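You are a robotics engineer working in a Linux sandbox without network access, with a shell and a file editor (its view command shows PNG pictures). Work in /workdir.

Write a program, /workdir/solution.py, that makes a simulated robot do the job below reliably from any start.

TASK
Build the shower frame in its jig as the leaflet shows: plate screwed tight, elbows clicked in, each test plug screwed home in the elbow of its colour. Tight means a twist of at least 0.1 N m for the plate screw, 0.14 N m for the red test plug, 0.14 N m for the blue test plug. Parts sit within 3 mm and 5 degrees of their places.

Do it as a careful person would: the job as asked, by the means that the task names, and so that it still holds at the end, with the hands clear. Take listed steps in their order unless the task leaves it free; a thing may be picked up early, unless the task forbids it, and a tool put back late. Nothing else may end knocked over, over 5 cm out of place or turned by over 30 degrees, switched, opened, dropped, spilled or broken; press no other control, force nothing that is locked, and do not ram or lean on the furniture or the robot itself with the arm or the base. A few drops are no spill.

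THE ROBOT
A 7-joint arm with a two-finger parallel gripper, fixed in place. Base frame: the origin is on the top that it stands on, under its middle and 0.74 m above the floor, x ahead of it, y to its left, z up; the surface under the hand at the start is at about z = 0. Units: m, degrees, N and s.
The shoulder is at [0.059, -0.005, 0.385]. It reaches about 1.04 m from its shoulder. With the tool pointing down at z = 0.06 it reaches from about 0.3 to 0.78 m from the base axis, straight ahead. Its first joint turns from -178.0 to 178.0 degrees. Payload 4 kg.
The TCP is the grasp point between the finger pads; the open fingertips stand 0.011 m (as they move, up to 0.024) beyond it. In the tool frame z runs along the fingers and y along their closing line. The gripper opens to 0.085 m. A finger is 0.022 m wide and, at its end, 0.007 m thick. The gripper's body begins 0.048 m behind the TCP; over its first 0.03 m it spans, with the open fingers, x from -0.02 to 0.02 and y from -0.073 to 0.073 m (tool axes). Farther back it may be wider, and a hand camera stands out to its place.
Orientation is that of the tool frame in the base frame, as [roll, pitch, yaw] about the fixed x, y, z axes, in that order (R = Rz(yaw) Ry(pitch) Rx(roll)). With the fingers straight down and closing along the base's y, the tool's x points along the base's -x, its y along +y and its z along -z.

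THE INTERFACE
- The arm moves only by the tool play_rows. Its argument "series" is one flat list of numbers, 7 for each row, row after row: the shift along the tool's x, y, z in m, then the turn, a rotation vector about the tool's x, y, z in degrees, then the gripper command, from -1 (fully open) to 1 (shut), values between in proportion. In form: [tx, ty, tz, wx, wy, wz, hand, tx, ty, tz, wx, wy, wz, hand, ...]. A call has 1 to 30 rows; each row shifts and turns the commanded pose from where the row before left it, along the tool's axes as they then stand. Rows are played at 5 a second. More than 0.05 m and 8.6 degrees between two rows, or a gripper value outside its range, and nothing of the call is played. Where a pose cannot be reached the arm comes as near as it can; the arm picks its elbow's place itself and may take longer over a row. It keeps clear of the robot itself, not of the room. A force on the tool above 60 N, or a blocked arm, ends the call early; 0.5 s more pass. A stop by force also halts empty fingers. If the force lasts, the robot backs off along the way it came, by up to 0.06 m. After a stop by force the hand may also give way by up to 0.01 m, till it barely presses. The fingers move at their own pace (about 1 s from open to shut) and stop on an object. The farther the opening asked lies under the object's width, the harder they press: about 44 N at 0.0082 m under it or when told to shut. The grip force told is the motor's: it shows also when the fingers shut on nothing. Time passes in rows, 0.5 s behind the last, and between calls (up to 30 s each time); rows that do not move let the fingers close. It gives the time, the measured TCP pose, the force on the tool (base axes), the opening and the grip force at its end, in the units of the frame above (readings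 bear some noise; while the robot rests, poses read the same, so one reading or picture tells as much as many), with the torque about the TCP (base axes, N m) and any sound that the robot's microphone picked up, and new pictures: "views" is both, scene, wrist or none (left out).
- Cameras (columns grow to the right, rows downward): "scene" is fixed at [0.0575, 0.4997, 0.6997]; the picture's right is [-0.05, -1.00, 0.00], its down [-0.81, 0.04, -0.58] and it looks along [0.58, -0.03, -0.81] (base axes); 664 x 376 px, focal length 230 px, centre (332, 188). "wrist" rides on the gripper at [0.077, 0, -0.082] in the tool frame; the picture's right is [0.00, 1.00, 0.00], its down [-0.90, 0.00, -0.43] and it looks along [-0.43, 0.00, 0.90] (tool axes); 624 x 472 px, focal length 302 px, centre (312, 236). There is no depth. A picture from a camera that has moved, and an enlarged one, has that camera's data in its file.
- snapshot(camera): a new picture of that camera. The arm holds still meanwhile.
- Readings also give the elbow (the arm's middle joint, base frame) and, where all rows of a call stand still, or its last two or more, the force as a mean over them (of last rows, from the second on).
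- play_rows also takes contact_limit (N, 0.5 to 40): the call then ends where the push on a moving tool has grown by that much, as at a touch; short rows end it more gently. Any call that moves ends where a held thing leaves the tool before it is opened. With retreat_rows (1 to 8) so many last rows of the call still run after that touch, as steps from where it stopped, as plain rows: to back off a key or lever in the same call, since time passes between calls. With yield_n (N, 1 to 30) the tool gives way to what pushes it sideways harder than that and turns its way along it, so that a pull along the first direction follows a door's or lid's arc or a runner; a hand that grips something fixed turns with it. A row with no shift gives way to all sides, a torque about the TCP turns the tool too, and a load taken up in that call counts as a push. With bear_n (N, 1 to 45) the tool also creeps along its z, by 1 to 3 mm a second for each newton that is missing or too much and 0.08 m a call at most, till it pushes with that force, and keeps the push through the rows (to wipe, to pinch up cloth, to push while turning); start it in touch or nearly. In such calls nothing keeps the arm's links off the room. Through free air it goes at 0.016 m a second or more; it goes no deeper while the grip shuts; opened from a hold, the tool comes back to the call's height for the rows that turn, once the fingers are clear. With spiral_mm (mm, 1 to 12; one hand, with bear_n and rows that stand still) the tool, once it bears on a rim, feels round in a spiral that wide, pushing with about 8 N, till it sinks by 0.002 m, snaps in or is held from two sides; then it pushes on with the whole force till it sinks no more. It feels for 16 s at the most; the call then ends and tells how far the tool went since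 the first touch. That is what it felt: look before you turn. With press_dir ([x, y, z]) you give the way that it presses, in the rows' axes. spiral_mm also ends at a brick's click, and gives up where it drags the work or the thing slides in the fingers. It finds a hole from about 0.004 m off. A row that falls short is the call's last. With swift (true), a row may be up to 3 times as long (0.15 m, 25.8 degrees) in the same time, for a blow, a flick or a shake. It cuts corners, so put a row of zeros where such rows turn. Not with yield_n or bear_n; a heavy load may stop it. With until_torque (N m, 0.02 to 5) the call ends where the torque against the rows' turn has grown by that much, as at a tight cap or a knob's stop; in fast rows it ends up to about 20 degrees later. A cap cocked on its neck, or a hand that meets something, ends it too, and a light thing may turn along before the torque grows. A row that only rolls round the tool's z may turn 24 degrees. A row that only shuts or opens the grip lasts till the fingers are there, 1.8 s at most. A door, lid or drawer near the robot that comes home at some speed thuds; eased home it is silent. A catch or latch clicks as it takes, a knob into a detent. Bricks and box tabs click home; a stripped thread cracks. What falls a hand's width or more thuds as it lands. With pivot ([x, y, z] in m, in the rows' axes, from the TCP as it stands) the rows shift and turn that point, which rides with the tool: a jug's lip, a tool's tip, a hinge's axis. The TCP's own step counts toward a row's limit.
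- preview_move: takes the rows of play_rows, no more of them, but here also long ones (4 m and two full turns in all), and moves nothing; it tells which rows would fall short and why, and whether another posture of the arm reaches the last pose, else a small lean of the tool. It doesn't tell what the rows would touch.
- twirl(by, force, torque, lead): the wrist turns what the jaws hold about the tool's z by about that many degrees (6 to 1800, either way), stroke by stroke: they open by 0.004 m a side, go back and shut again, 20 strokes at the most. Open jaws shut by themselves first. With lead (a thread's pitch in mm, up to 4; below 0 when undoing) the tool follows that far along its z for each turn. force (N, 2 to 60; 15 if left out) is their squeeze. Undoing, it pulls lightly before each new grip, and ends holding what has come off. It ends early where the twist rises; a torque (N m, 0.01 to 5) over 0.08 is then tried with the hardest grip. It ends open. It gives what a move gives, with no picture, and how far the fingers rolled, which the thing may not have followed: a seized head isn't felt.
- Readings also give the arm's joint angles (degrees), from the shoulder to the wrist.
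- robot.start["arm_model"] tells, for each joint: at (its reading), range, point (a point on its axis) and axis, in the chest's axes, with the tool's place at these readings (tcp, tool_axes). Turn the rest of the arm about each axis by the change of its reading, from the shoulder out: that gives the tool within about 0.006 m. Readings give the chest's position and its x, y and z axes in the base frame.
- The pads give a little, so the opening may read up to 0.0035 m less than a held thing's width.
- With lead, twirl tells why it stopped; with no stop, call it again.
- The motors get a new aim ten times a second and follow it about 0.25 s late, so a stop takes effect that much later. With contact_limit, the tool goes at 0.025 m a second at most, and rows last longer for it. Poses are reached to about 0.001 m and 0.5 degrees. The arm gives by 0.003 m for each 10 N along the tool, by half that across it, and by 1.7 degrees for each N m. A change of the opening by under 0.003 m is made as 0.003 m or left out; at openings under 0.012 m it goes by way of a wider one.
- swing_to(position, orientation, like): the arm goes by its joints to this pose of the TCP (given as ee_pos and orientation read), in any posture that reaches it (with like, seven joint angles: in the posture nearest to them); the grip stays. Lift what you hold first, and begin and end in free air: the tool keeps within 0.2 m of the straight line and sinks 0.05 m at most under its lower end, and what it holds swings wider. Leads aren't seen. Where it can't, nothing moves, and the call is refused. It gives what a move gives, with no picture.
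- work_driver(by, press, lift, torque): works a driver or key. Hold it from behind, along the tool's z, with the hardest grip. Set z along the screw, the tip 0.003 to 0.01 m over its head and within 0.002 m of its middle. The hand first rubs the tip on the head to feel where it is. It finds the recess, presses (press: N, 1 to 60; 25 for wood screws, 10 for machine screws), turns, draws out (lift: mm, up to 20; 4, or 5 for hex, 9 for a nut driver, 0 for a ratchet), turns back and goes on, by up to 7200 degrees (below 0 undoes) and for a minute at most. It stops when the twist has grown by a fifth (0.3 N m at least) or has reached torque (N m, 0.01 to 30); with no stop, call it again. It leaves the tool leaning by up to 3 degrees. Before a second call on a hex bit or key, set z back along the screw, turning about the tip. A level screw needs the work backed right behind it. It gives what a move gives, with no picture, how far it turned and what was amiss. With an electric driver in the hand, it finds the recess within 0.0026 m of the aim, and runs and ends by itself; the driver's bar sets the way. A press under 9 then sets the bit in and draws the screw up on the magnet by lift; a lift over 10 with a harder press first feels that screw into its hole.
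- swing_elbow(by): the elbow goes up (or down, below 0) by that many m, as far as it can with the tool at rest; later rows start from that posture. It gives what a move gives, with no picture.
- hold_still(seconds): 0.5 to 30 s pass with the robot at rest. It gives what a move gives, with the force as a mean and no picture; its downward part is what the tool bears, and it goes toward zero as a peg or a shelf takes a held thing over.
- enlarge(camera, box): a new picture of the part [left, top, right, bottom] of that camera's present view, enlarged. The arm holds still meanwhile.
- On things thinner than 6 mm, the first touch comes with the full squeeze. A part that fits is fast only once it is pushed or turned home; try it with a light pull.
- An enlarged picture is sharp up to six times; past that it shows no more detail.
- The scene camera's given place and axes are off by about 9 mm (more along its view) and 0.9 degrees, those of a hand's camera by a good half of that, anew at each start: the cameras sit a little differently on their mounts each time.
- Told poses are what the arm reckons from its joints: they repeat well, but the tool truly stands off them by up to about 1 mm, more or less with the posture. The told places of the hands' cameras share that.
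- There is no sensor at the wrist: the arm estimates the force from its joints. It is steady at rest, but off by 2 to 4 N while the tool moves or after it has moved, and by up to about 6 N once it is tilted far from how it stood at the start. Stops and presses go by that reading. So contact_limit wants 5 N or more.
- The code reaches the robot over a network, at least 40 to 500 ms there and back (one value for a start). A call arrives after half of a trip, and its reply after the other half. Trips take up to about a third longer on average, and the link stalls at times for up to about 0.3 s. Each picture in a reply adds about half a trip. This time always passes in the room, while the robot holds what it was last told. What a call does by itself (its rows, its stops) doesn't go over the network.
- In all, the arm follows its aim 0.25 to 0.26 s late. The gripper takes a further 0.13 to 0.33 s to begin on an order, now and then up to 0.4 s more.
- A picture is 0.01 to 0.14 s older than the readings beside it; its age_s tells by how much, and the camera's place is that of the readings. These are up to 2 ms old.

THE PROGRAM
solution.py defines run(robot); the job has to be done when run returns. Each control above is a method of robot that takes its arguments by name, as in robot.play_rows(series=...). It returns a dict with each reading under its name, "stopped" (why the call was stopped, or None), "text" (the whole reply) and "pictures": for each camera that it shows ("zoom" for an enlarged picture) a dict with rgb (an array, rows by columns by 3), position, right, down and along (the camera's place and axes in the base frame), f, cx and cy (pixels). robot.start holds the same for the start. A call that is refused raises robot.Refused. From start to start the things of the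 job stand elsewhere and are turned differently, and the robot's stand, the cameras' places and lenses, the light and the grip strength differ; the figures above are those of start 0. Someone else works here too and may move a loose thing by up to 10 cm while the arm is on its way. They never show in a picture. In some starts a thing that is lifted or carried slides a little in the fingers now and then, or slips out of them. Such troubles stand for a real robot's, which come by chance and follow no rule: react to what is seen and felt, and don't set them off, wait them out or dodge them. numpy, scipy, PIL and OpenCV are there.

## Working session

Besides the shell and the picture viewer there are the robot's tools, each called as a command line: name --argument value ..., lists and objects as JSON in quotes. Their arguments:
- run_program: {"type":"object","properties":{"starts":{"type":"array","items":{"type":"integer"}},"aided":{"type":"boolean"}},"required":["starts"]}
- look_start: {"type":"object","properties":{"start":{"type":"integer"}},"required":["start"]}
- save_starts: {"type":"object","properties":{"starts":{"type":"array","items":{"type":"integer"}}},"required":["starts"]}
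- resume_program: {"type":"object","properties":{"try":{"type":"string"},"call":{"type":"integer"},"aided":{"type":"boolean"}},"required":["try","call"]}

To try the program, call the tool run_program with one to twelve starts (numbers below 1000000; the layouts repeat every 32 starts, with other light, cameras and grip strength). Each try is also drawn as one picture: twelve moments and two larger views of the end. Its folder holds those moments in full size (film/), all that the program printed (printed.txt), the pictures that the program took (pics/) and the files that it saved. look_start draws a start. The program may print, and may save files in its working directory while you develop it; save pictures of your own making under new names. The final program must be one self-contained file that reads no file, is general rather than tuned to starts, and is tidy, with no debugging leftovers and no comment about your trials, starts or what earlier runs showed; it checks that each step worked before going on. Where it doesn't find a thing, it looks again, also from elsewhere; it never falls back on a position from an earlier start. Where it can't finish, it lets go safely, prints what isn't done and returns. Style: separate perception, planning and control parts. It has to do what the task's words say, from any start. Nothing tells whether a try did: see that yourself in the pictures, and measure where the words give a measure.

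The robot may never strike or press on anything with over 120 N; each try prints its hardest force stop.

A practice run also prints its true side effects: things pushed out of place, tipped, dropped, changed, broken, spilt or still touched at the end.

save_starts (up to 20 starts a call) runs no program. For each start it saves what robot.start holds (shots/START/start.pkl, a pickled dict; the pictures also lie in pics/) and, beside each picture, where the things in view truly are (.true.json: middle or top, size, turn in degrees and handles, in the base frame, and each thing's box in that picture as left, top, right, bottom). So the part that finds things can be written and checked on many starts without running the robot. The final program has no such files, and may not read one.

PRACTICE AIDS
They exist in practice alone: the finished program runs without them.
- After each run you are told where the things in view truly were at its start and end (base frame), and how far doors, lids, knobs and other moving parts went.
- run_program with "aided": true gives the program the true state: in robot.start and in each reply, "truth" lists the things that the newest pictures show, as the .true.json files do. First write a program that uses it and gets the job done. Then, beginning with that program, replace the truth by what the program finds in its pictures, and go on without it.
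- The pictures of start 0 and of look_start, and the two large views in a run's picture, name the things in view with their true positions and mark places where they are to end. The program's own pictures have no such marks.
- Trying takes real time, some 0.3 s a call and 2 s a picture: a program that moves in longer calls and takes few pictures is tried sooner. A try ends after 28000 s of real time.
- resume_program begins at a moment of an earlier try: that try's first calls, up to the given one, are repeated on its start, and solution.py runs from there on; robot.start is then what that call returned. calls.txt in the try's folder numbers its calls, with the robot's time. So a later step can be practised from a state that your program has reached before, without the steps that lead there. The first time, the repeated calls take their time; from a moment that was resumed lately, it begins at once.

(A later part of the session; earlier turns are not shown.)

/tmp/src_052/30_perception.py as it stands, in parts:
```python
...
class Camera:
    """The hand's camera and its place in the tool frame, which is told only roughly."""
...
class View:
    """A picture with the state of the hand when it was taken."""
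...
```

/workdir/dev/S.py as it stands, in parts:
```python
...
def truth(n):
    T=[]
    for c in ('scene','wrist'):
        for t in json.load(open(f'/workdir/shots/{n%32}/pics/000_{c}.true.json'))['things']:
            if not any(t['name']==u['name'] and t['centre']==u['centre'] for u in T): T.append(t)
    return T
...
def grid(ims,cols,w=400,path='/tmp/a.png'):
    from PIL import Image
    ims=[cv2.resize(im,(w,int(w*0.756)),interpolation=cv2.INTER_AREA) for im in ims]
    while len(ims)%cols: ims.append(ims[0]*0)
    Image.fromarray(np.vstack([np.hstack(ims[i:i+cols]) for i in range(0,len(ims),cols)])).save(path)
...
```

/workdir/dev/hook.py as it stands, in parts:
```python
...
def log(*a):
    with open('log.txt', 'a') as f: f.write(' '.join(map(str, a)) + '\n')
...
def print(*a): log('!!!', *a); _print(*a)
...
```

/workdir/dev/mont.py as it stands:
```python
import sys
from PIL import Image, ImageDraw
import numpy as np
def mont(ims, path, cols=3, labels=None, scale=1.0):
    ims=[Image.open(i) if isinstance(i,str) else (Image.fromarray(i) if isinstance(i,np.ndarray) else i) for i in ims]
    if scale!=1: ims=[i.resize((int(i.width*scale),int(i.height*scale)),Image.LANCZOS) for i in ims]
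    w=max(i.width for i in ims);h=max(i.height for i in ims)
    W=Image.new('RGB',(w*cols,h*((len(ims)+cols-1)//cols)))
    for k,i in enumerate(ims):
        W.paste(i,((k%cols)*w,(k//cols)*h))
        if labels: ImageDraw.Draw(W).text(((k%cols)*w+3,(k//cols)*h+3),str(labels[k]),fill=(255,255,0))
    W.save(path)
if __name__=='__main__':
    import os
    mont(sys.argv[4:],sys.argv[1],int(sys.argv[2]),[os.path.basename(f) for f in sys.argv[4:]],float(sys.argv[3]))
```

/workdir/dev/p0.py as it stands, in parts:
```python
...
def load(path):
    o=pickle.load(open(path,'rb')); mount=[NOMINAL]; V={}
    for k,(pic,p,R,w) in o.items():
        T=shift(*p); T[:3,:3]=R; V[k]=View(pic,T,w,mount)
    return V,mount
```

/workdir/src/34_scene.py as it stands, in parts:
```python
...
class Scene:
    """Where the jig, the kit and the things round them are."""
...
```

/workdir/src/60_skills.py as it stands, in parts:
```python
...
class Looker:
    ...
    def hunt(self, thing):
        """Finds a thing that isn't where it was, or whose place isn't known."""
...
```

```bash
cd /workdir && grep -n "hunt\|truth\|!!!\|->" runs/054_start182/log.txt | cut -c1-330 | head -24; cat src/34_scene.py | sed -n 1,177p
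```

```text
15:  truth housed stud [0.255, 0.508, 0.032] -1.0 t0; housed stud [0.26, -0.167, 0.032] 7.0 t0; drilled noggin [0.409, 0.371, 0.016] 9.0 t0; clip noggin [0.247, 0.281, 0.029] 0.0 t0; mixer plate [0.493, 0.132, 0.01] -89.0 t0; red elbow tail [0.458, -0.362, 0.02] -180.0 t0; red test plug [0.633, -0.233, 0.019] 53.0 t0; blue elbow
55:!!! right stud in the jig: the second stud has left the fingers
58: hunt second stud (295.7 -69.3 0.4 y0.03 t0.3)
64:  guess hunt01 [ 0.3  -0.07] 0.25
65:   -> [ 0.05 -0.26  0.16] cpu 1
71:  search_anyhow hunt02 [ 0.05 -0.26] 0.192
72:   -> False cpu 10
86:  guess hunt03 [0.3  0.07] 0.7
87:   -> [ 0.69 -0.34  0.13] cpu 2
95:  search_anyhow hunt04 [ 0.69 -0.34] 0.192
96:   -> False cpu 9
97:  truth housed stud [0.255, 0.508, 0.032] -1.0 t0; housed stud [0.295, -0.063, 0.046] 0.0 t63;
98:!!! right stud in the jig: can't find the second stud
99: hunt second stud (295.7 -69.3 0.4 y0.03 t0.3)
104:  guess hunt05 [ 0.3  -0.07] 0.25
105:   -> [ 0.06 -0.29  0.15] cpu 1
109:  search_anyhow hunt06 [ 0.06 -0.29] 0.192
110:   -> False cpu 9
124:  guess hunt07 [0.3  0.07] 0.7
125:   -> [ 0.68 -0.34  0.13] cpu 3
133:  search_anyhow hunt08 [ 0.68 -0.34] 0.192
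134:   -> False cpu 10
135:  truth housed stud [0.255, 0.508, 0.032] -1.0 t0; housed stud [0.295, -0.063, 0.046] 0.0 t63;
136:!!! right stud in the jig: can't find the second stud


class Thing:
    """Something on the bench, with its pose as last seen."""

    def __init__(self, name, shape, pattern=None, yaws=(0,), slack=(8, 6, 3), spins=(0,), sure=0.38):
        self.name, self.shape, self.pattern, self.yaws, self.spins = name, shape, pattern, yaws, spins
        self.sure = sure
        self.slack = (slack[0] * MM, slack[1] * MM, 0, 0, 0, slack[2])
        self.pose = self.marks = self.colours = None
        self.size = float(np.ptp(shape.bounds, axis=0).max())
        self.lost = self.riding = False

    @property
    def middle(self):
        return apply(self.pose, np.mean(self.shape.bounds, axis=0))


class Scene:
    """Where the jig, the kit and the things round them are."""

    def __init__(self):
        def board(name, shape, x, y, z, step):
            return Thing(name, shape, wood_pattern(x, y, z), range(-90, 90, step), (12, 7, step + 1))

        self.level, self.bench_colour = 0.0, None
        self.room, self.pedestal = room_shape(), pedestal_shape()
        self.jig = board("jig", jig_shape(), 128, 182, 15, 3)
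        self.stand = board("screw stand", stand_shape(), 40, 18, 15, 8)
        self.leaflet = Thing("leaflet", leaflet_shape(), leaflet_pattern(), range(-90, 90, 2), (8, 20, 2))
        self.driver = Thing("screwdriver", driver_shape(), driver_pattern(), range(0, 360, 4), (3, 5, 6), (0, 180), 0.25)
        self.clip_noggin = board("clip noggin", with_clips(noggin_shape()), 170, 22.5, 32, 2)
        self.drilled_noggin = board("drilled noggin", with_inserts(noggin_shape()), 170, 22.5, 32, 2)
        self.clip_noggin.marks, self.drilled_noggin.marks = with_clips(Shape()), with_inserts(Shape())
        self.studs = [board(f"{which} stud", stud_shape(), 110, 19, 55, 3) for which in ("first", "second")]
        self.plate = Thing("mixer plate", with_rings(plate_shape()), plate_pattern(), range(0, 360, 2), (5, 5, 3))
        self.plate.marks = with_rings(Shape())
        self.elbows = {colour: Thing(f"{colour} elbow", elbow_shape(), elbow_pattern(colour), range(0, 360, 3))
                       for colour in COLOURS}
        self.plugs = {colour: Thing(f"{colour} test plug", plug_shape(), plug_pattern(colour), slack=(6, 6, 14),
                                    spins=range(0, 180, 20)) for colour in COLOURS}
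        self.screws = [Thing(f"{which} plate screw", screw_shape()) for which in ("first", "second")]
        self.things = [self.jig, self.leaflet, self.drilled_noggin, self.clip_noggin, *self.studs, self.stand,
                       self.plate, *self.elbows.values(), *self.plugs.values(), self.driver, *self.screws]

    def bodies(self, *without):
        """The (shape, pose) pairs of what stands on the bench."""
        return [(self.pedestal, np.eye(4))] + [(thing.shape, thing.pose) for thing in self.things
                                               if thing.pose is not None and not thing.riding and thing not in without]

    def loose_near(self, thing, distance):
        """The other things that lie loose on the bench within a distance of one, the nearest first; no screws."""
        def away(other):
            return other.shape.distance(apply(inv(other.pose), [thing.middle]))[0]

        return sorted((other for other in self.things
                       if other not in (thing, self.jig, self.leaflet, *self.screws) and other.pose is not None
                       and not other.riding and away(other) < distance
                       and apply(other.pose, other.shape.probes)[:, 2].min() < self.level + 8 * MM), key=away)

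    def chart(self, views, centre=(0.3, 0.05), span=(0.65, 0.9), height=0.0):
        chart = Chart(views, self.level + height, np.subtract(centre, span), np.add(centre, span))
        self.bench_colour = chart.balance(self.bench_colour)
        return chart

    def on_bench(self, spots, margin=0.0):
        """Which spots lie on the bench, and not under the robot's own foot."""
        if self.jig.pose is None:
            return np.linalg.norm(spots, axis=1) < 0.6
        x, y, _ = apply(inv(self.jig.pose), np.insert(spots, 2, 0, axis=1)).T
        return ((x > margin - 0.4) & (x < 0.41 - margin) & (np.abs(y) < 0.66 - margin)
                & (self.pedestal.distance(np.insert(spots, 2, 0.05, axis=1)) > 0.015))

    def vacant(self, spots, *without, margin=0.0):
        """Which spots lie on the bench and under none of the known things."""
        vacant = self.on_bench(spots, margin)
        for shape, pose in self.bodies(*without)[1:]:
            local = apply(inv(pose), np.insert(spots, 2, 0, axis=1))[:, :2]
            vacant &= np.any((local < shape.bounds[0][:2]) | (local > shape.bounds[1][:2]), axis=1)
        return vacant

    def merit(self, thing, found, views):
        """How well a fit shows. A part's marks count for or against it, where they would be in sight."""
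        if not thing.marks:
            return found.merit
        bodies = [*self.bodies(thing), (thing.shape, found.pose)]
        marks = fit(thing.marks, found.pose, views, np.zeros(6), bodies)
        support = 0 if thing is self.plate and rings_swapped(found.pose, views, bodies) else marks.support
        return found.merit + 0.6 * (support - 0.33) * min(1, marks.count / 170)

    def search(self, chart, thing, sure=0.0):
        """Looks for a thing on a chart and keeps the pose at which its edges show best."""
        matches = chart.match(thing.pattern, thing.yaws, lambda spots: self.vacant(spots, thing), 4)
        others = self.bodies(thing)
        fits = [fit(thing.shape, pose @ turn(EZ, spin), chart.views, thing.slack, others)
                for score, pose in matches if score > 0.6 * matches[0][0] for spin in thing.spins]
        fits = [found for found in fits if found.merit > thing.sure and self.merit(thing, found, chart.views) > sure]
        if thing.marks:
            fits = [fit(thing.marks, found.pose, chart.views, np.zeros(6), others) for found in fits]
            fits = [found for found in fits if found.support > 0.3]
        thing.pose = max(fits, key=lambda found: found.support).pose if fits else None
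        if thing.pose is not None and thing.colours is None:
            thing.colours = palette(colour_cells(colours_at(apply(thing.pose, thing.shape.filling), chart.views, others)))
        return thing.pose is not None

    def guess(self, views, thing, centre, span):
        """About where round a point the views show a thing's colours."""
        hull = Hull(views, thing.colours, self.bodies(thing), self.level, centre, span, span / 50)
        cells = hull.likeliest(thing.shape, lambda cells: self.on_bench(cells[:, :2]))
        return cells[np.linalg.norm(cells - cells[0], axis=1) < thing.size].mean(0)

    def search_anyhow(self, views, thing, centre, span):
        """Looks round a point for a thing that may lie on any side, and on top of other things."""
        on_foot = [thing.pose] if self.search(self.chart(views, centre, span + np.full(2, 0.1)), thing) else []
        for height in LEDGES[1:]:
            chart = self.chart(views, centre, span + np.full(2, 0.1), height)
            on_foot += [pose for _, pose in chart.match(thing.pattern, thing.yaws, self.on_bench, 1)]
        if self.search_from(views, thing, on_foot, 0.7):
            return True
        hull = Hull(views, thing.colours, self.bodies(thing), self.level, centre, span)
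        return self.search_from(views, thing, [*on_foot, *hull.poses(thing.shape)], thing.sure + 0.2,
                                lambda pose: 0.28 * hull.fill_at(apply(pose, thing.shape.filling)))

    def search_from(self, views, thing, poses, sure, bonus=lambda pose: 0):
        """Fits a thing freely, starting from each of some rough poses, and keeps the best if that is good enough."""
        others, middle = self.bodies(thing), thing.shape.filling.mean(0)
        levers = np.linalg.norm(np.cross(np.eye(3)[:, None], thing.shape.probes - middle), axis=2).max(1)
        slack = np.r_[8 * MM, 8 * MM, 8 * MM, np.minimum(20, np.degrees(8 * MM / levers))]

        def settled(pose, scale, effort):
            return fit(thing.shape, pose, views, scale * slack, others, pose @ shift(*middle), effort=effort)

        def is_apart(pose):
            return all(np.mean(shape.distance(apply(inv(place) @ pose, thing.shape.filling)) < 0) < 0.3 for shape, place in others)

        rough = [settled(pose, 1, 120000) for pose in poses if is_apart(pose)]
        rough = sorted(rough, key=lambda found: self.merit(thing, found, views))[-3:]
        fits = [settled(settled(found.pose, 0.6, 120000).pose, 0.2, 9000) for found in rough]
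        merits = [self.merit(thing, found, views) + bonus(found.pose) for found in fits]
        thing.pose = fits[np.argmax(merits)].pose if fits and max(merits) > sure else None
        return thing.pose is not None

    def bears(self, points):
        """Which points lie on free bench or on top of a known thing, with room for a screw."""
        def inside(rise, *without):
            return np.any([shape.distance(apply(inv(pose), points + rise * EZ)) < 0 for shape, pose in self.bodies(*without)], axis=0)

        free = self.vacant(points[:, :2]) & (self.pedestal.distance(points + 0.07 * EZ) > 0.02)
        return np.where(points[:, 2] < self.level + 2 * MM, free, inside(-2 * MM, self.leaflet, self.driver, *self.plugs.values()) & ~inside(6 * MM))

    def hides(self, point, eye, *without):
        """Whether a point lies behind one of the known things, apart from those that it belongs to."""
        return any(shape.distance(local[:1])[0] > 2 * MM and shape.hides(local[1], local[:1])[0]
                   for shape, pose in self.bodies(*without) for local in [apply(inv(pose), [point, eye])])

    def specks(self, chart):
        """Spots on a chart at which a screw may lie, the likeliest first."""
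        points = chart.specks(self.bodies())
        return list(points[self.bears(points)])

    def ground(self, point):
        """Where a thing that falls from a point comes down."""
        return point - EZ * min(point[2] - self.level, *(shape.entry(apply(inv(pose), point), -pose[2:3, :3])[0]
                                                         for shape, pose in self.bodies(*self.screws)))

    def search_screw(self, screw, point, views):
        """Looks near a point for a screw that lies there, or stands in a hole, on its tip or on its head."""
        others, point = self.bodies(screw), self.ground(point + 6 * MM * EZ)
        starts = [(lying_screw(*point, yaw) @ shift(z=5 * MM), (0, 0, 0, 11)) for yaw in range(0, 360, 20)]
        starts += [(shift(*point) @ pose, (2 * MM, 0, 0, 0))
                   for pose in (shift(z=7 * MM), shift(z=16 * MM), shift(z=4 * MM) @ turn(EY, 180))]
        fits = [fit(screw.shape, pose, views, (14 * MM, 14 * MM, *slack), others, shift(*point), effort=25000)
                for pose, slack in starts]
        fits = [found for found in fits if found.merit > screw.sure
                and all(shape.distance(apply(inv(pose) @ found.pose, [2 * MM * EZ]))[0] > 0 for shape, pose in others)]
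        screw.pose = max(fits, key=lambda found: found.merit).pose if fits else None
        return screw.pose is not None
```

```bash
cd /workdir && cat src/33_tumbled.py src/32_finding.py; ls runs/054_start182 | head -60 | tr '\n' ' '; ls runs/054_start182/film
```

```text
# -----------------------------------------------------------------------------
# Finding a thing that has tumbled: the room that its colours fill in all views
# -----------------------------------------------------------------------------

COLOUR_TABLE = (18, 56, 48)


def colour_cells(rgb):
    """The cell of a coarse table of colours that each pixel falls in."""
    red, green, blue = np.moveaxis(np.log(rgb.astype(np.float32) + 8), -1, 0)
    parts = (green - 2) * 5, (red - green) * 16 + 20, (blue - green) * 16 + 24
    return np.ravel_multi_index([part.astype(int) for part in parts], COLOUR_TABLE, mode="clip")


def palette(cells):
    """How common each cell of the table of colours is among some pixels."""
    counts = np.bincount(cells, minlength=np.prod(COLOUR_TABLE)).reshape(COLOUR_TABLE)
    return ndimage.gaussian_filter(counts / max(len(cells), 1), (1.5, 1, 1)).ravel() + 1e-6


def colours_at(points, views, others):
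    """The pixels on which some points fall, in all views that show them."""
    pixels = []
    for view in views:
        columns, rows = view.project(points[view.shows(points, others)])[0].round().astype(int).T
        pixels.append(view.rgb[rows, columns])
    return np.vstack(pixels)


def rings_swapped(pose, views, others):
    """Whether the views show the red ring where a plate at some pose would have its blue one."""
    rings = [colours_at(apply(pose, Shape().circle((s * 75, 0, 7), 20.4).points), views, others) for s in SIDES]
    red, blue = (np.sum(ring[:, 0] - ring[:, 2].astype(float)) / max(len(ring), 1) for ring in rings)
    return red < blue


def backdrop(view, bodies, level, step):
    """For every step-th pixel, which body it should show (-1: the bench) and how deep that lies."""
    rows, columns = np.mgrid[:view.size[1]:step, :view.size[0]:step]
    rays, eye = view.rays(np.c_[columns.ravel(), rows.ravel()]) @ view.pose[:3, :3].T, view.pose[:3, 3]
    label, depth = np.full(len(rays), -1), (level - eye[2]) / rays[:, 2].clip(max=-1e-3)
    for number, (shape, pose) in enumerate(bodies):
        entry = shape.entry(apply(inv(pose), eye), rays @ pose[:3, :3])
        label[entry < depth] = number
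        depth = np.minimum(depth, entry)
    return label.reshape(rows.shape), depth.reshape(rows.shape) * (view.open_pixels()[::step, ::step] > 0)


class Hull:
    """For each cell of the room round a point, how well the views agree that a thing's colours fill it."""

    STEP = 3

    def __init__(self, views, colours, bodies, level, centre, span, cell=4 * MM):
        self.cell = cell
        self.low = np.r_[np.subtract(centre, span), level - 2 * self.cell]
        self.counts = np.r_[[round(2 * span / self.cell)] * 2, round(0.176 / self.cell)]
        backdrops = [backdrop(view, bodies, level, self.STEP) for view in views]
        seen = np.array([colour_cells(view.rgb[::self.STEP, ::self.STEP]) for view in views])
        labels, depths = (np.array(part) for part in zip(*backdrops))
        votes = np.zeros(seen.shape, np.float32)
        for label in np.unique(labels):
            here = (labels == label) & (depths > 0)
            votes[here] = np.log(colours / palette(seen[here]))[seen[here]].clip(-4, 1.5) / 1.5

        def filling(cells):
            total, count = 0, 0
            for view, vote, depth in zip(views, votes, depths):
                pixels, distance = view.project(cells)
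                at = pixels[:, ::-1].T / self.STEP
                free = distance < ndimage.map_coordinates(depth, at, order=0) + cell
                total, count = total + ndimage.map_coordinates(vote, at, order=1) * free, count + free
            fill = np.where(cells[:, 2] < level, -3, total / np.maximum(count, 2) - 0.3 * (count < 2))
            for shape, pose in bodies:
                local = apply(inv(pose), cells)
                inside = np.all((local > shape.bounds[0]) & (local < shape.bounds[1]), axis=1)
                inside[inside] = shape.distance(local[inside]) < -MM
                fill[inside] = -3
            return fill

        count = np.prod(self.counts)
        self.fill = np.concatenate([filling(self.places(part)) for part in np.array_split(np.arange(count), 20)])

    def places(self, numbers):
        return self.low + (np.transpose(np.unravel_index(numbers, self.counts)) + 0.5) * self.cell

    def likeliest(self, shape, allowed=None):
        """The cells that a shape most likely fills, the best first."""
        volume = np.prod(np.ptp(shape.bounds, axis=0)) / self.cell ** 3
        smooth = ndimage.gaussian_filter(self.fill.reshape(self.counts).clip(-0.3), np.clip(volume ** (1 / 3) / 8, 1, 2))
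        if allowed:
            smooth[~allowed(self.places(np.arange(0, smooth.size, self.counts[2]))).reshape(self.counts[:2])] = -3
        return self.places(np.argsort(-smooth.ravel())[:int(volume) + 20])

    def fill_at(self, points):
        index = np.moveaxis(((points - self.low) / self.cell).astype(np.int32), -1, 0)
        return self.fill[np.ravel_multi_index(index, self.counts, mode="clip")].mean(-1)

    def score(self, points, rotations, middles):
        """How well a cloud of points fits at many poses; what lies lower counts a little more."""
        return self.fill_at(points @ rotations.transpose(0, 2, 1) + middles[:, None]) - 4 * middles[:, 2]

    def poses(self, shape):
        """A likely pose for each side that the shape may lie on, and for each of these the other way round."""
        random, middle = np.random.default_rng(0), shape.filling.mean(0)
        points = shape.filling - middle
        sizes = np.array([np.delete(points, axis, 1).std(0).max() for axis in range(3)])
        likely = self.likeliest(shape)
        filled = likely[np.argsort(-self.fill_at(likely[:, None]))[:len(likely) // 6]]
        length = np.linalg.eigh(np.cov(filled.T))[1][:, 2]
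        inclines = Rotation.from_rotvec(random.random((12000, 1)).round() * np.cross(unit(length * (1, 1, 0) + 1e-9), length))
        for up in (EZ, EY, -EY, -EZ) + (EX, -EX) * bool(sizes.max() < 2 * sizes.min()):
            headings = random.uniform(-180, 180, 12000)
            rotations = (inclines * Rotation.from_euler("z", headings[:, None], degrees=True)).as_matrix() @ stood_on(up)[:3, :3]
            middles = random.choice(likely, len(headings)) + random.normal(0, 6 * MM, (len(headings), 3))
            scores = np.concatenate([self.score(points[:80], rotations[i:i + 1000], middles[i:i + 1000])
                                     for i in range(0, len(headings), 1000)])
            for side in SIDES:
                best = np.argmax(scores - 9 * (side * wrap(headings - headings[scores.argmax()] + 90) < 0))
                rotation, place = rotations[best], middles[best]
                for spread in np.geomspace(8 * MM, 1.5 * MM, 16):
                    steps = random.normal(0, spread, (200, 6)) * (random.random((200, 6)) < 0.5)
                    steps[0] = 0
                    turned = rotation @ Rotation.from_rotvec(0.4 * steps[:, 3:] / sizes).as_matrix()
                    best = self.score(points, turned, place + steps[:, :3]).argmax()
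                    rotation, place = turned[best], place + steps[best, :3]
                pose = shift(*(place - rotation @ middle))
                pose[:3, :3] = rotation
                yield pose


# -----------------------------------------------------------------------------
# Finding things: colour patterns on charts of the bench, confirmed by their edges
# -----------------------------------------------------------------------------

def ramp(values, zero, one):
    return np.clip((values - zero) / (one - zero), 0, 1)


def colour_classes(rgb, bench):
    """How much (0 to 255) each pixel belongs to each colour of the kit, judged against the bench's own colour."""
    logs = np.log(rgb.astype(np.float32) + 8) - np.log(bench.astype(np.float32) + 8)
    light, red, blue = logs[..., 1], logs[..., 0] - logs[..., 1], logs[..., 2] - logs[..., 1]
    glare = 0.5 * ramp(rgb[..., 0].astype(np.float32), 200, 245)
    classes = {
        "wood": ramp(red - blue + glare, 0.22, 0.45) * ramp(red, 0.7, 0.5) * ramp(blue, -1.1, -0.85)
        * ramp(light, -1.2, -0.8),
        "brass": ramp(blue, -0.6, -0.95) * ramp(red, 0.8, 0.55),
        "red": ramp(red + 0.5 * blue.clip(max=0), 0.1, 0.7),
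        "blue": ramp(blue - red, 0.1, 0.7),
        "orange": ramp(red, 0.3, 0.5) * ramp(red, 1.0, 0.8) * ramp(blue, -0.2, -0.4),
        "dark": ramp(light, -0.25, -0.55) * ramp(np.abs(red - blue), 0.6, 0.4),
        "paper": ramp(light, 0.1, 0.35) * ramp(red - blue, 0.5, 0.35),
    }
    return {colour: (255 * share).astype(np.uint8) for colour, share in classes.items()}


class Chart:
    """What a set of views shows, seen from straight above at any height over the bench."""

    CELL = 3 * MM

    def __init__(self, views, level, low, high):
        self.views, self.level, self.low = views, level, np.array(low)
        axes = [np.arange(a, b, self.CELL) for a, b in zip(low, high)]
        self.cells = np.stack(np.meshgrid(*axes, indexing="ij"), axis=-1)
        self.masks = [view.open_pixels() for view in views]
        self.classes, self.layers = [], {}

    def balance(self, bench=None):
        """Sorts the pixels by colour. Returns the bench's colour: the commonest, unless it is given."""
        if bench is None:
            rgb = np.vstack([self.drawn(view, view.rgb, 0)[self.drawn(view, mask, 0) > 127][::23]
                             for view, mask in zip(self.views, self.masks)]).astype(float)
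            warmth = np.log((rgb[:, 0] + 8) / (rgb[:, 2] + 8))
            bench = np.median(rgb[warmth < np.percentile(warmth, 45)], axis=0)
        self.classes = [colour_classes(view.rgb, bench) for view in self.views]
        return bench

    def drawn(self, view, picture, height):
        """A picture of a view as it falls on the chart's cells at a height."""
        cells = np.array([(0, self.CELL, self.low[0]), (self.CELL, 0, self.low[1]), (0, 0, self.level + height), (0, 0, 1)])
        lens = np.array([(view.focal, 0, view.centre[0]), (0, view.focal, view.centre[1]), (0, 0, 1)])
        return cv2.warpPerspective(picture, lens @ inv(view.pose)[:3] @ cells, self.cells.shape[1::-1],
                                   flags=cv2.INTER_LINEAR | cv2.WARP_INVERSE_MAP)

    def layer(self, colour, height):
        """How much each cell shows a colour at a height. Wood has to show from the bench up to there."""
        if (colour, height) not in self.layers:
            self.layers[colour, height] = 1
            for z in (0, height, height) if colour == "wood" else (height,):
                total, count = np.zeros((2, *self.cells.shape[:2]), np.float32)
                for view, classes, mask in zip(self.views, self.classes, self.masks):
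                    total += self.drawn(view, classes[colour] & mask, z)
                    count += self.drawn(view, mask, z)
                self.layers[colour, height] *= total / np.maximum(count, 255)
        return self.layers[colour, height]

    def match(self, pattern, yaws, allowed, count):
        """The best (score, pose) pairs of a pattern, among the places that allowed(points) lets through."""
        mask = allowed(self.cells.reshape(-1, 2)).reshape(self.cells.shape[:2])
        layers = [self.layer(colour, height) * mask for colour, height, _, _ in pattern]
        spots = np.argwhere(layers[0] > 0.25)
        spots = spots[::len(spots) // 9000 + 1]
        anchor, found = pattern[0][3][0], []
        for yaw in yaws if len(spots) else ():
            rotation, scores = turn(EZ, yaw)[:2, :2], 0
            for layer, (_, _, weight, points) in zip(layers, pattern):
                index = spots[:, None] + ((points - anchor) @ rotation.T / self.CELL).round().astype(int)
                scores += weight * layer.take(index[..., 0] * layer.shape[1] + index[..., 1], mode="clip").mean(1)
            origins = self.low + spots * self.CELL - rotation @ anchor
            for _ in range(count):
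                best = scores.argmax()
                found.append((scores[best], *origins[best], yaw))
                scores[np.linalg.norm(origins - origins[best], axis=1) < 0.03] = -9
        chosen = []
        for score, x, y, yaw in sorted(found, reverse=True):
            if score > 0 and all(np.hypot(x - pose[0, 3], y - pose[1, 3]) > 0.03 for _, pose in chosen):
                chosen.append((float(score), flat(x, y, self.level, yaw)))
        return chosen[:count]

    def specks(self, others):
        """Places where something small stands out from the ground in all views that see them, the plainest first."""
        total, weight = 0, 0
        for view in self.views:
            free = view.open_pixels(others, self.level + 5 * MM) > 0
            light = np.log(view.rgb.astype(np.float32).mean(2) + 8)
            smooth = cv2.GaussianBlur(light * free, (0, 0), 7) / cv2.GaussianBlur(free + 1e-6, (0, 0), 7)
            filled = np.where(free, light, smooth)
            ground = cv2.medianBlur((filled * 45).clip(0, 255).astype(np.uint8), 19) / 45
            detail = cv2.GaussianBlur(filled, (0, 0), 0.7) - cv2.GaussianBlur(filled, (0, 0), 2)
            contrast = np.abs(detail).clip(max=0.12) + 0.5 * (ground - cv2.GaussianBlur(filled, (0, 0), 1)).clip(0, 0.3)
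            seen = self.drawn(view, free.astype(np.float32), 4 * MM)
            total = total + self.drawn(view, contrast.astype(np.float32), 4 * MM) * seen
            weight = weight + seen
        mean = total / (weight + 0.5)
        energy = ndimage.gaussian_filter(mean, 1.3)
        strokes = [cv2.line(np.zeros((15, 15), np.uint8), (7 - x, 7 - y), (7 + x, 7 + y), 1)
                   for x, y in [(7, k) for k in range(-7, 7, 2)] + [(k, 7) for k in range(-5, 9, 2)]]
        energy -= np.max([cv2.morphologyEx(energy, cv2.MORPH_OPEN, stroke) for stroke in strokes], axis=0)
        peaks = (energy == ndimage.maximum_filter(energy, 7)) & (energy > 0)
        return np.insert(self.cells[peaks][np.argsort(-energy[peaks])], 2, self.level, axis=1)
calls.txt film film.png fit009.pkl fit010.pkl fit011.pkl hunt01.pkl hunt02.pkl hunt03.pkl hunt04.pkl hunt05.pkl hunt06.pkl hunt07.pkl hunt08.pkl hunt09.pkl hunt10.pkl hunt11.pkl hunt12.pkl hunt13.pkl hunt14.pkl hunt15.pkl hunt16.pkl hunt17.pkl hunt18.pkl hunt19.pkl hunt20.pkl hunt21.pkl hunt22.pkl hunt23.pkl hunt24.pkl log.txt pics printed.txt solution.py state01.pkl state99.pkl survey.pkl 00_0s.png
01_35s.png
02_88s.png
03_114s.png
04_147s.png
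05_244s.png
06_318s.png
07_445s.png
08_559s.png
09_700s.png
10_974s.png
11_1047s.png
```

```bash
cd /workdir/dev && ./L 054_start182 1 c60 | sed -n 20,50p | cut -c1-230; cat > t62.py <<'E'
from S import *
def load_hunt(run,k):
    kind,name,args,vs,mount,poses,level,bc,colours,T=pickle.load(open(glob.glob(f'/workdir/runs/{run}*/hunt{k:02d}.pkl')[0],'rb'))
    cam=Camera(); cam.mount=mount; sc=Scene(); by={t.name:t for t in sc.things}
    for n,p in poses.items(): by[n].pose=p
    sc.level,sc.bench_colour=level,bc; t=by[name]; t.colours=colours
    return kind,t,args,[View(p,T_,w,cam) for p,T_,w in vs],sc,T
if __name__=='__main__':
    kind,t,args,V,sc,T=load_hunt(sys.argv[1],int(sys.argv[2]))
    grid([v.rgb for v in V],2,500)
E
python t62.py 054_start182 1
```

```text
  #42 p 5  t96.3 [299.1,-4.3,131.6] [-179.9,11.5,0.2] F[-0.7,1.6,-0.4] w38.1 g61
  #44 p 3  t98.3 [298.9,-4.3,146.9] [-179.9,11.5,0.2] F[-2.7,0.0,-2.0] w38.1 g61
  #45 swing_to 0 {'like': [-13,30,0,132,5,30,8]} t99.9 [298.3,-69.5,146.8] [-179.8,11.6,0.2] F[-2.2,0.2,-3.1] w38.1 g61
  #46 p 6  t101.2 [298.4,-69.5,122.9] [-179.8,11.7,0.2] F[0.1,0.6,0.5] w26.4 g1 stopped in row 3: the held thing left the tool; the commanded pose is now the measured one
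!!! right stud in the jig: the second stud has left the fingers
  #47 p 1  t103.3 [298.4,-69.4,123.0] [-179.9,11.5,0.2] F[0.1,-0.2,0.8] w31.9 g0
  #48 p 7  t105.6 [298.4,-69.6,162.6] [-179.9,11.5,0.2] F[0.8,0.4,-0.7] w31.9 g0
 hunt second stud (295.7 -69.3 0.4 y0.03 t0.3)
  #49 p 1  t107.7 [298.4,-69.6,162.5] [-179.9,11.5,0.2] F[0.8,0.4,-0.7] w85.3 g0
  #50 swing_to 0 {'like': [-12,3,0,126,0,51,26]} t110.0 [319.7,-54.3,300.1] [180.0,-0.1,13.8] F[-1.0,-0.7,-0.8] w85.3 g0
  #52 swing_to 0 {'like': [-18,4,0,125,0,52,-29]} t114.3 [320.7,-83.0,299.8] [180.0,-0.1,-46.3] F[-2.4,1.3,0.6] w85.3 g0
  #54 swing_to 0 {'like': [-10,-1,0,130,0,51,84]} t121.5 [295.7,-41.7,299.8] [-180.0,0.2,73.4] F[-0.1,0.7,1.5] w85.3 g0
  #56 swing_to 0 {'like': [-22,1,0,127,0,51,-84]} t131.5 [296.7,-97.9,299.7] [-179.9,0.2,-106.1] F[-2.5,1.9,1.9] w85.3 g0
  guess hunt01 [ 0.3  -0.07] 0.25
   -> [ 0.05 -0.26  0.16] cpu 1
  #58 swing_to 0 {'like': [-89,-3,0,119,0,64,-2]} t139.8 [62.2,-262.7,357.5] [-179.9,0.2,-91.6] F[0.4,1.2,-1.1] w85.3 g0
```

View /tmp/a.png

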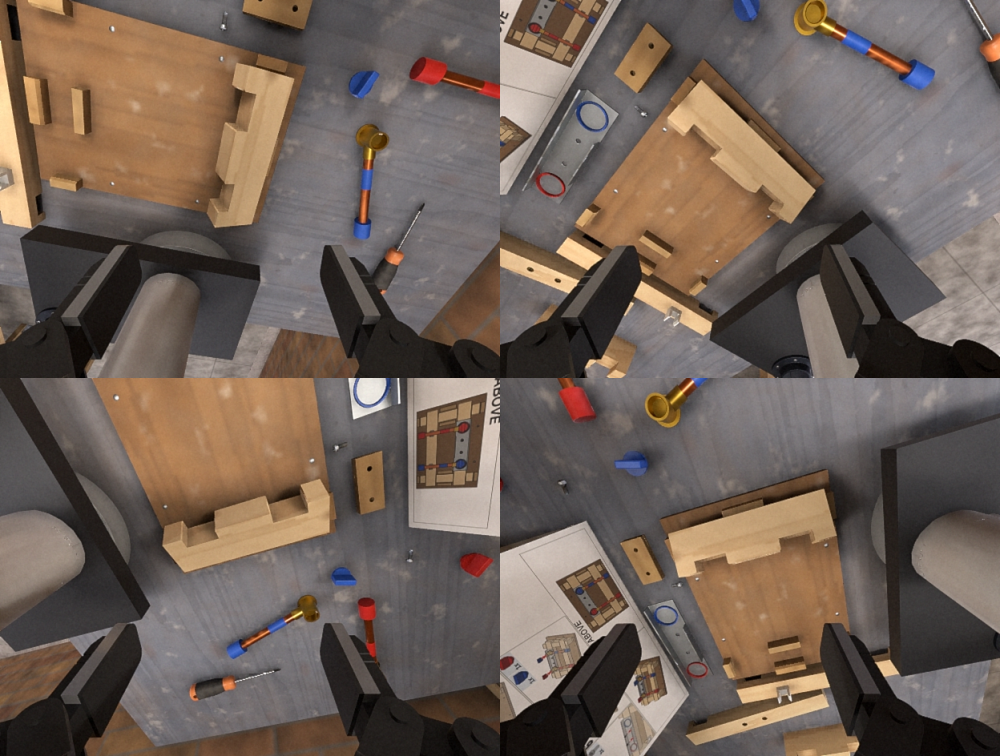

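```bash
cd /workdir/dev && cat > t63.py <<'E'
from t62 import *
import re,os
cases=[]
for d in sorted(glob.glob('/workdir/runs/0[345]*')):
    if not os.path.exists(d+'/log.txt'): continue
    L=open(d+'/log.txt').read()
    for m in re.finditer(r'\n hunt ([a-z ]+?) [(FN].*?\n  truth(.*?)\n( found .*?middle \[(.*?)\])?',L,re.S):
        g=re.findall(r'guess hunt(\d+) .*? (0\.\d+)\n   -> \[(.*?)\]',m[0])
        if g and os.path.exists(f'{d}/hunt{g[0][0]}.pkl'):
            cases.append((d[14:],m[1],[(int(k),float(s),np.array(p.split(),float)) for k,s,p in g],m[4] and np.array(m[4].split(),float)/1e3,m[2]))
pickle.dump(cases,open('/tmp/cases.pkl','wb'))
print(len(cases))
for r,n,g,found,tr in cases:
    print(r,n,[(k,s,None if found is None else round(np.linalg.norm((p-found)[:2])*1e3),round(p[2]*1e3)) for k,s,p in g],'' if found is not None else tr[:110])
E
OMP_NUM_THREADS=1 python t63.py | cut -c1-220
```

```text
213
034_start113 blue test plug [(1, 0.25, 3, 20)] 
034_start116 mixer plate [(1, 0.25, None, 150), (3, 0.7, None, 100)]  mixer plate [0.357, 0.166, 0.088] -90.0 t0;
034_start116 mixer plate [(5, 0.25, None, 110), (7, 0.7, None, 100)]  mixer plate [0.357, 0.166, 0.088] -90.0 t0;
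034_start116 mixer plate [(9, 0.25, None, 110), (11, 0.7, None, 90)]  mixer plate [0.357, 0.166, 0.088] -90.0 t0;
034_start116 mixer plate [(13, 0.25, 18, 110)] 
036_start117 drilled noggin [(1, 0.25, 2, 40)] 
036_start118 second stud [(1, 0.25, 12, 50)] 
039_start138 first stud [(1, 0.25, 6, 40)] 
039_start140 drilled noggin [(1, 0.25, 10, 30)] 
039_start140 drilled noggin [(3, 0.25, 20, 40)] 
039_start140 drilled noggin [(5, 0.25, 22, 40)] 
039_start140 drilled noggin [(7, 0.25, 18, 40)] 
039_start140 drilled noggin [(9, 0.25, 17, 40)] 
039_start140 drilled noggin [(11, 0.25, 23, 40)] 
039_start140 drilled noggin [(13, 0.25, 31, 50)] 
039_start140 drilled noggin [(15, 0.25, 22, 40)] 
039_start140 drilled noggin [(17, 0.25, 21, 40)] 
039_start140 drilled noggin [(19, 0.25, 21, 40)] 
039_start140 drilled noggin [(21, 0.25, 18, 40)] 
039_start140 drilled noggin [(23, 0.25, 16, 40)] 
039_start140 drilled noggin [(25, 0.25, 27, 40)] 
039_start140 drilled noggin [(27, 0.25, 18, 40)] 
039_start140 drilled noggin [(29, 0.25, 23, 40)] 
039_start140 drilled noggin [(31, 0.25, 30, 50)] 
039_start141 first stud [(1, 0.25, 8, 60)] 
039_start142 clip noggin [(1, 0.25, None, 80), (3, 0.7, None, 80)]  drilled noggin [0.356, 0.166, 0.062] 90.0 t0; clip noggin [0.272, 0.228, 0.085] -155.0 t21;
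039_start142 clip noggin [(5, 0.25, None, 80), (7, 0.7, None, 80)]  drilled noggin [0.356, 0.166, 0.062] 90.0 t0; clip noggin [0.272, 0.228, 0.085] -155.0 t21;
039_start142 clip noggin [(9, 0.25, None, 80), (11, 0.7, None, 80)]  drilled noggin [0.356, 0.166, 0.062] 90.0 t0; clip noggin [0.272, 0.228, 0.085] -155.0 t21;
039_start142 clip noggin [(13, 0.25, None, 80), (15, 0.7, None, 80)]  drilled noggin [0.356, 0.166, 0.062] 90.0 t0; clip noggin [0.272, 0.228, 0.085] -155.0 t21;
039_start142 clip noggin [(17, 0.25, 8, 80)] 
039_start143 drilled noggin [(1, 0.25, 5, 40)] 
039_start148 first stud [(1, 0.25, 6, 40)] 
045_start145 first stud [(1, 0.25, 11, 40)] 
045_start145 first stud [(3, 0.25, 11, 40)] 
045_start145 first stud [(5, 0.25, 8, 50)] 
045_start145 first stud [(7, 0.25, 5, 40)] 
045_start145 first stud [(9, 0.25, 6, 40)] 
045_start145 first stud [(11, 0.25, 10, 50)] 
045_start145 first stud [(13, 0.25, 9, 40)] 
045_start145 first stud [(15, 0.25, 3, 40)] 
045_start147 screw stand [(3, 0.25, 569, 150)] 
045_start147 drilled noggin [(5, 0.25, 51, 50)] 
045_start147 red elbow [(7, 0.25, 11, 20)] 
045_start147 red elbow [(9, 0.25, 5, 20)] 
045_start147 red test plug [(11, 0.25, 6, 20)] 
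045_start149 first stud [(1, 0.25, 4, 40)] 
045_start150 first stud [(1, 0.25, 6, 40)] 
045_start150 drilled noggin [(3, 0.25, 39, 50)] 
045_start150 drilled noggin [(5, 0.25, 23, 50)] 
045_start150 drilled noggin [(7, 0.25, 87, 50)] 
045_start150 drilled noggin [(9, 0.25, 9, 50)] 
045_start150 red test plug [(13, 0.25, None, 20), (15, 0.7, None, 140)]  red test plug [0.471, 0.167, 0.013] -117.0 t117; blue test plug [0.421, -0.198, 0.019] -16.0 t0;
045_start150 red test plug [(17, 0.25, 4, 20)] 
045_start150 red test plug [(19, 0.25, 4, 20)] 
045_start150 red test plug [(21, 0.25, 4, 30)] 
045_start150 blue test plug [(27, 0.25, 55, 60)] 
045_start150 blue test plug [(29, 0.25, None, 20), (31, 0.7, None, 140)]  red test plug [0.357, 0.14, 0.134] -179.0 t0; blue test plug [0.446, -0.477, 0.013] 37.0 t117;
045_start150 blue test plug [(33, 0.25, None, 20), (35, 0.7, None, 140)]  red test plug [0.357, 0.14, 0.134] -179.0 t0; blue test plug [0.446, -0.477, 0.013] 37.0 t117;
045_start150 blue test plug [(37, 0.25, None, 20), (39, 0.7, None, 140)]  red test plug [0.357, 0.14, 0.134] -179.0 t0; blue test plug [0.446, -0.477, 0.013] 37.0 t117;
045_start150 blue test plug [(41, 0.25, None, 20), (43, 0.7, None, 140)]  red test plug [0.357, 0.14, 0.134] -179.0 t0; blue test plug [0.446, -0.477, 0.013] 37.0 t117;
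045_start150 blue test plug [(45, 0.25, None, 20), (47, 0.7, None, 140)]  red test plug [0.357, 0.14, 0.134] -179.0 t0; blue test plug [0.446, -0.477, 0.013] 37.0 t117;
045_start152 first stud [(3, 0.25, 7, 40)] 
045_start152 first stud [(5, 0.25, 9, 40)] 
045_start152 first stud [(7, 0.25, 12, 50)] 
045_start152 first stud [(9, 0.25, 9, 40)] 
045_start152 first stud [(11, 0.25, 7, 40)] 
045_start152 first stud [(13, 0.25, 2, 40)] 
045_start152 first stud [(15, 0.25, 9, 40)] 
045_start152 first stud [(17, 0.25, 9, 40)] 
045_start152 first stud [(19, 0.25, 3, 40)] 
045_start152 first stud [(21, 0.25, 5, 40)] 
045_start152 first stud [(23, 0.25, 2, 40)] 
045_start152 first stud [(25, 0.25, 11, 40)] 
045_start152 first stud [(27, 0.25, 6, 40)] 
045_start152 first stud [(29, 0.25, 8, 40)] 
045_start152 first stud [(31, 0.25, 5, 40)] 
045_start152 first stud [(33, 0.25, 8, 40)] 
045_start152 first stud [(35, 0.25, 8, 40)] 
045_start152 first stud [(37, 0.25, 8, 40)] 
045_start152 first stud [(39, 0.25, 10, 40)] 
045_start152 first stud [(41, 0.25, 12, 40)] 
045_start152 first stud [(43, 0.25, 7, 40)] 
045_start152 first stud [(45, 0.25, 2, 40)] 
045_start152 first stud [(47, 0.25, 8, 40)] 
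045_start152 first stud [(49, 0.25, 11, 40)] 
045_start152 first stud [(51, 0.25, 12, 40)] 
045_start153 second stud [(1, 0.25, 5, 60)] 
045_start153 second stud [(3, 0.25, 8, 40)] 
045_start153 second stud [(5, 0.25, 5, 40)] 
045_start153 second stud [(7, 0.25, 9, 50)] 
045_start153 second stud [(9, 0.25, 7, 40)] 
045_start153 second stud [(11, 0.25, 2, 40)] 
045_start153 second stud [(13, 0.25, 7, 40)] 
045_start153 second stud [(15, 0.25, 6, 40)] 
045_start153 second stud [(17, 0.25, 8, 40)] 
045_start153 second stud [(19, 0.25, 10, 40)] 
045_start154 second stud [(1, 0.25, 14, 60)] 
045_start154 clip noggin [(3, 0.25, 3, 90)] 
045_start154 red elbow [(5, 0.25, 23, 100)] 
045_start154 red elbow [(11, 0.25, 9, 90)] 
045_start154 red test plug [(13, 0.25, 4, 30)] 
045_start155 second stud [(5, 0.25, 0, 40)] 
045_start155 drilled noggin [(9, 0.25, 2, 30)] 
045_start155 red elbow [(21, 0.25, None, 60), (23, 0.7, None, 130)]  red elbow tail [0.413, 0.047, 0.062] -15.0 t96; blue elbow tail [0.513, -0.25, 0.02] 80.0 t0;
045_start155 red elbow [(25, 0.25, 266, 60)] 
045_start156 drilled noggin [(1, 0.25, 2, 40)] 
046_start157 drilled noggin [(3, 0.25, 70, 50)] 
046_start157 drilled noggin [(5, 0.25, 7, 30)] 
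046_start157 drilled noggin [(7, 0.25, 12, 40)] 
046_start157 drilled noggin [(9, 0.25, 8, 30)] 
046_start157 drilled noggin [(11, 0.25, 8, 30)] 
046_start157 drilled noggin [(13, 0.25, 11, 40)] 
046_start157 drilled noggin [(15, 0.25, 3, 30)] 
046_start158 first stud [(1, 0.25, 4, 40)] 
046_start160 screw stand [(3, 0.25, 702, 150)] 
046_start161 first stud [(1, 0.25, 7, 40)] 
046_start161 first stud [(3, 0.25, 6, 40)] 
046_start161 first stud [(5, 0.25, 2, 30)] 
046_start161 first stud [(7, 0.25, 7, 30)] 
046_start162 first stud [(1, 0.25, 16, 50)] 
048_start157 mixer plate [(1, 0.25, 8, 100)] 
048_start157 blue elbow [(3, 0.25, 14, 20)] 
048_start157 blue elbow [(5, 0.25, 5, 20)] 
048_start157 red test plug [(7, 0.25, 5, 20)] 
048_start157 red test plug [(9, 0.25, None, 90), (11, 0.7, None, 140)]  red test plug [0.319, 0.233, 0.083] 174.0 t90; blue test plug [0.467, -0.258, 0.019] 169.0 t0;
048_start157 red test plug [(13, 0.25, 13, 70)] 
048_start158 second stud [(1, 0.25, 14, 50), (3, 0.7, 24, 60)] 
048_start158 clip noggin [(5, 0.25, 8, 40)] 
048_start158 mixer plate [(7, 0.25, 21, 30)] 
048_start158 mixer plate [(9, 0.25, 21, 30), (11, 0.7, 51, 40)] 
048_start158 mixer plate [(13, 0.25, 31, 30), (15, 0.7, 47, 30)] 
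048_start158 mixer plate [(17, 0.25, None, 30), (19, 0.7, None, 40)]  mixer plate [0.629, 0.108, 0.01] 160.0 t0;
048_start158 mixer plate [(21, 0.25, 22, 30)] 
048_start158 mixer plate [(23, 0.25, 29, 40)] 
048_start158 mixer plate [(25, 0.25, 35, 40)] 
048_start158 mixer plate [(27, 0.25, 10, 30)] 
048_start158 mixer plate [(29, 0.25, 20, 30), (31, 0.7, 70, 50)] 
048_start158 mixer plate [(33, 0.25, 17, 30)] 
048_start158 mixer plate [(35, 0.25, None, 80), (37, 0.7, None, 100)]  mixer plate [0.609, 0.383, 0.104] 76.0 t90;
048_start158 mixer plate [(39, 0.25, None, 100), (41, 0.7, None, 80)]  mixer plate [0.609, 0.383, 0.104] 76.0 t90;
048_start159 second stud [(1, 0.25, None, 150), (3, 0.7, None, 130)]  housed stud [0.306, 0.624, 0.032] 21.0 t0; housed stud [0.289, 0.03, 0.056] 1.0 t5;
048_start159 second stud [(5, 0.25, 1, 70)] 
048_start159 mixer plate [(7, 0.25, 24, 30)] 
048_start159 mixer plate [(9, 0.25, None, 70), (11, 0.7, None, 70)]  mixer plate [0.434, 0.411, 0.039] -116.0 t153;
048_start159 mixer plate [(13, 0.25, None, 70), (15, 0.7, None, 50)]  mixer plate [0.434, 0.411, 0.039] -116.0 t153;
048_start159 mixer plate [(17, 0.25, 66, 70)] 
048_start159 mixer plate [(19, 0.25, 9, 30)] 
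048_start159 mixer plate [(21, 0.25, None, 30), (23, 0.7, None, 60)]  mixer plate [0.447, 0.489, 0.01] -71.0 t0;
048_start159 mixer plate [(25, 0.25, 22, 30)] 
048_start159 mixer plate [(27, 0.25, None, 110), (29, 0.7, None, 50)]  mixer plate [0.36, 0.167, 0.088] -95.0 t0;
048_start159 mixer plate [(31, 0.25, None, 100), (33, 0.7, None, 60)]  mixer plate [0.36, 0.167, 0.088] -95.0 t0;
048_start161 second stud [(1, 0.25, 2, 40)] 
048_start161 first stud [(3, 0.25, 18, 60)] 
048_start161 first stud [(5, 0.25, 3, 50)] 
048_start161 clip noggin [(7, 0.25, 3, 40)] 
048_start161 clip noggin [(9, 0.25, 46, 90)] 
048_start161 clip noggin [(11, 0.25, 20, 90)] 
048_start161 red elbow [(13, 0.25, 6, 20)] 
048_start161 red test plug [(15, 0.25, 2, 20)] 
048_start161 blue test plug [(17, 0.25, 4, 20)] 
048_start163 first stud [(1, 0.25, 7, 60)] 
048_start163 mixer plate [(3, 0.25, None, 80), (5, 0.7, None, 90)]  mixer plate [0.368, 0.196, 0.088] -86.0 t0;
048_start163 mixer plate [(7, 0.25, None, 90), (9, 0.7, None, 80)]  mixer plate [0.368, 0.196, 0.088] -86.0 t0;
048_start163 mixer plate [(11, 0.25, None, 70), (13, 0.7, None, 90)]  mixer plate [0.368, 0.196, 0.088] -86.0 t0;
048_start163 mixer plate [(15, 0.25, None, 90), (17, 0.7, None, 70)]  mixer plate [0.368, 0.196, 0.088] -86.0 t0;
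048_start163 mixer plate [(19, 0.25, None, 80), (21, 0.7, None, 70)]  mixer plate [0.368, 0.196, 0.088] -86.0 t0;
048_start163 mixer plate [(23, 0.25, None, 80), (25, 0.7, None, 100)]  mixer plate [0.368, 0.196, 0.088] -86.0 t0;
048_start164 first stud [(1, 0.25, 1, 40)] 
048_start164 first stud [(3, 0.25, 5, 40)] 
048_start164 clip noggin [(5, 0.25, 2, 40)] 
048_start164 clip noggin [(7, 0.25, 7, 80)] 
048_start164 red elbow [(9, 0.25, 5, 20)] 
048_start164 blue elbow [(11, 0.25, 10, 20)] 
048_start164 red test plug [(13, 0.25, 2, 20)] 
048_start164 red test plug [(15, 0.25, 4, 20)] 
048_start164 blue test plug [(17, 0.25, 2, 20)] 
048_start164 blue test plug [(19, 0.25, 3, 20)] 
048_start165 first stud [(1, 0.25, 14, 60)] 
048_start165 first stud [(3, 0.25, 2, 40)] 
048_start165 mixer plate [(5, 0.25, None, 70), (7, 0.7, None, 70)]  mixer plate [0.361, 0.201, 0.088] -83.0 t0;
048_start165 mixer plate [(9, 0.25, None, 90), (11, 0.7, None, 70)]  mixer plate [0.361, 0.201, 0.088] -83.0 t0;
048_start165 mixer plate [(13, 0.25, None, 90), (15, 0.7, None, 80)]  mixer plate [0.361, 0.201, 0.088] -83.0 t0;
048_start165 mixer plate [(17, 0.25, None, 60), (19, 0.7, None, 80)]  mixer plate [0.361, 0.201, 0.088] -83.0 t0;
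048_start165 mixer plate [(21, 0.25, None, 90), (23, 0.7, None, 80)]  mixer plate [0.361, 0.201, 0.088] -83.0 t0;
048_start165 mixer plate [(25, 0.25, None, 70), (27, 0.7, None, 70)]  mixer plate [0.361, 0.201, 0.088] -83.0 t0;
048_start166 mixer plate [(1, 0.25, 5, 30)] 
048_start166 mixer plate [(3, 0.25, 4, 30)] 
048_start166 mixer plate [(5, 0.25, 4, 30)] 
048_start166 mixer plate [(7, 0.25, 15, 30)] 
048_start166 red elbow [(9, 0.25, 9, 20)] 
048_start166 red elbow [(11, 0.25, 4, 20)] 
048_start166 red test plug [(13, 0.25, 6, 100)] 
048_start166 red test plug [(15, 0.25, 6, 100)] 
049_start167 second stud [(1, 0.25, 4, 40)] 
049_start168 screw stand [(1, 0.25, 574, 40)] 
049_start171 red test plug [(1, 0.25, 7, 20)] 
049_start173 first stud [(1, 0.25, 5, 40)] 
049_start173 first stud [(3, 0.25, 4, 40)] 
049_start176 red test plug [(1, 0.25, 5, 20)] 
051_start179 screw stand [(1, 0.25, None, 90), (3, 0.7, None, 60)] 
051_start179 screw stand [(6, 0.25, 657, 150)] 
051_start183 blue test plug [(4, 0.25, 7, 20)] 
051_start183 red test plug [(21, 0.25, 3, 20)] 
053_start180 first stud [(1, 0.25, 3, 40)] 
053_start182 second stud [(1, 0.25, 302, 160)] 
053_start182 second stud [(3, 0.25, 24, 60)] 
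053_start197 red test plug [(2, 0.25, 3, 20)] 
054_start182 second stud [(1, 0.25, None, 160), (3, 0.7, None, 130)]  housed stud [0.255, 0.508, 0.032] -1.0 t0; housed stud [0.295, -0.063, 0.046] 0.0 t63;
054_start182 second stud [(5, 0.25, None, 150), (7, 0.7, None, 130)]  housed stud [0.255, 0.508, 0.032] -1.0 t0; housed stud [0.295, -0.063, 0.046] 0.0 t63;
054_start182 second stud [(9, 0.25, None, 150), (11, 0.7, None, 130)]  housed stud [0.255, 0.508, 0.032] -1.0 t0; housed stud [0.295, -0.063, 0.046] 0.0 t63;
054_start182 second stud [(13, 0.25, None, 150), (15, 0.7, None, 130)]  housed stud [0.255, 0.508, 0.032] -1.0 t0; housed stud [0.295, -0.063, 0.046] 0.0 t63;
054_start182 second stud [(17, 0.25, None, 150), (19, 0.7, None, 130)]  housed stud [0.255, 0.508, 0.032] -1.0 t0; housed stud [0.295, -0.063, 0.046] 0.0 t63;
054_start182 second stud [(21, 0.25, None, 150), (23, 0.7, None, 130)]  housed stud [0.255, 0.508, 0.032] -1.0 t0; housed stud [0.295, -0.063, 0.046] 0.0 t63;
```

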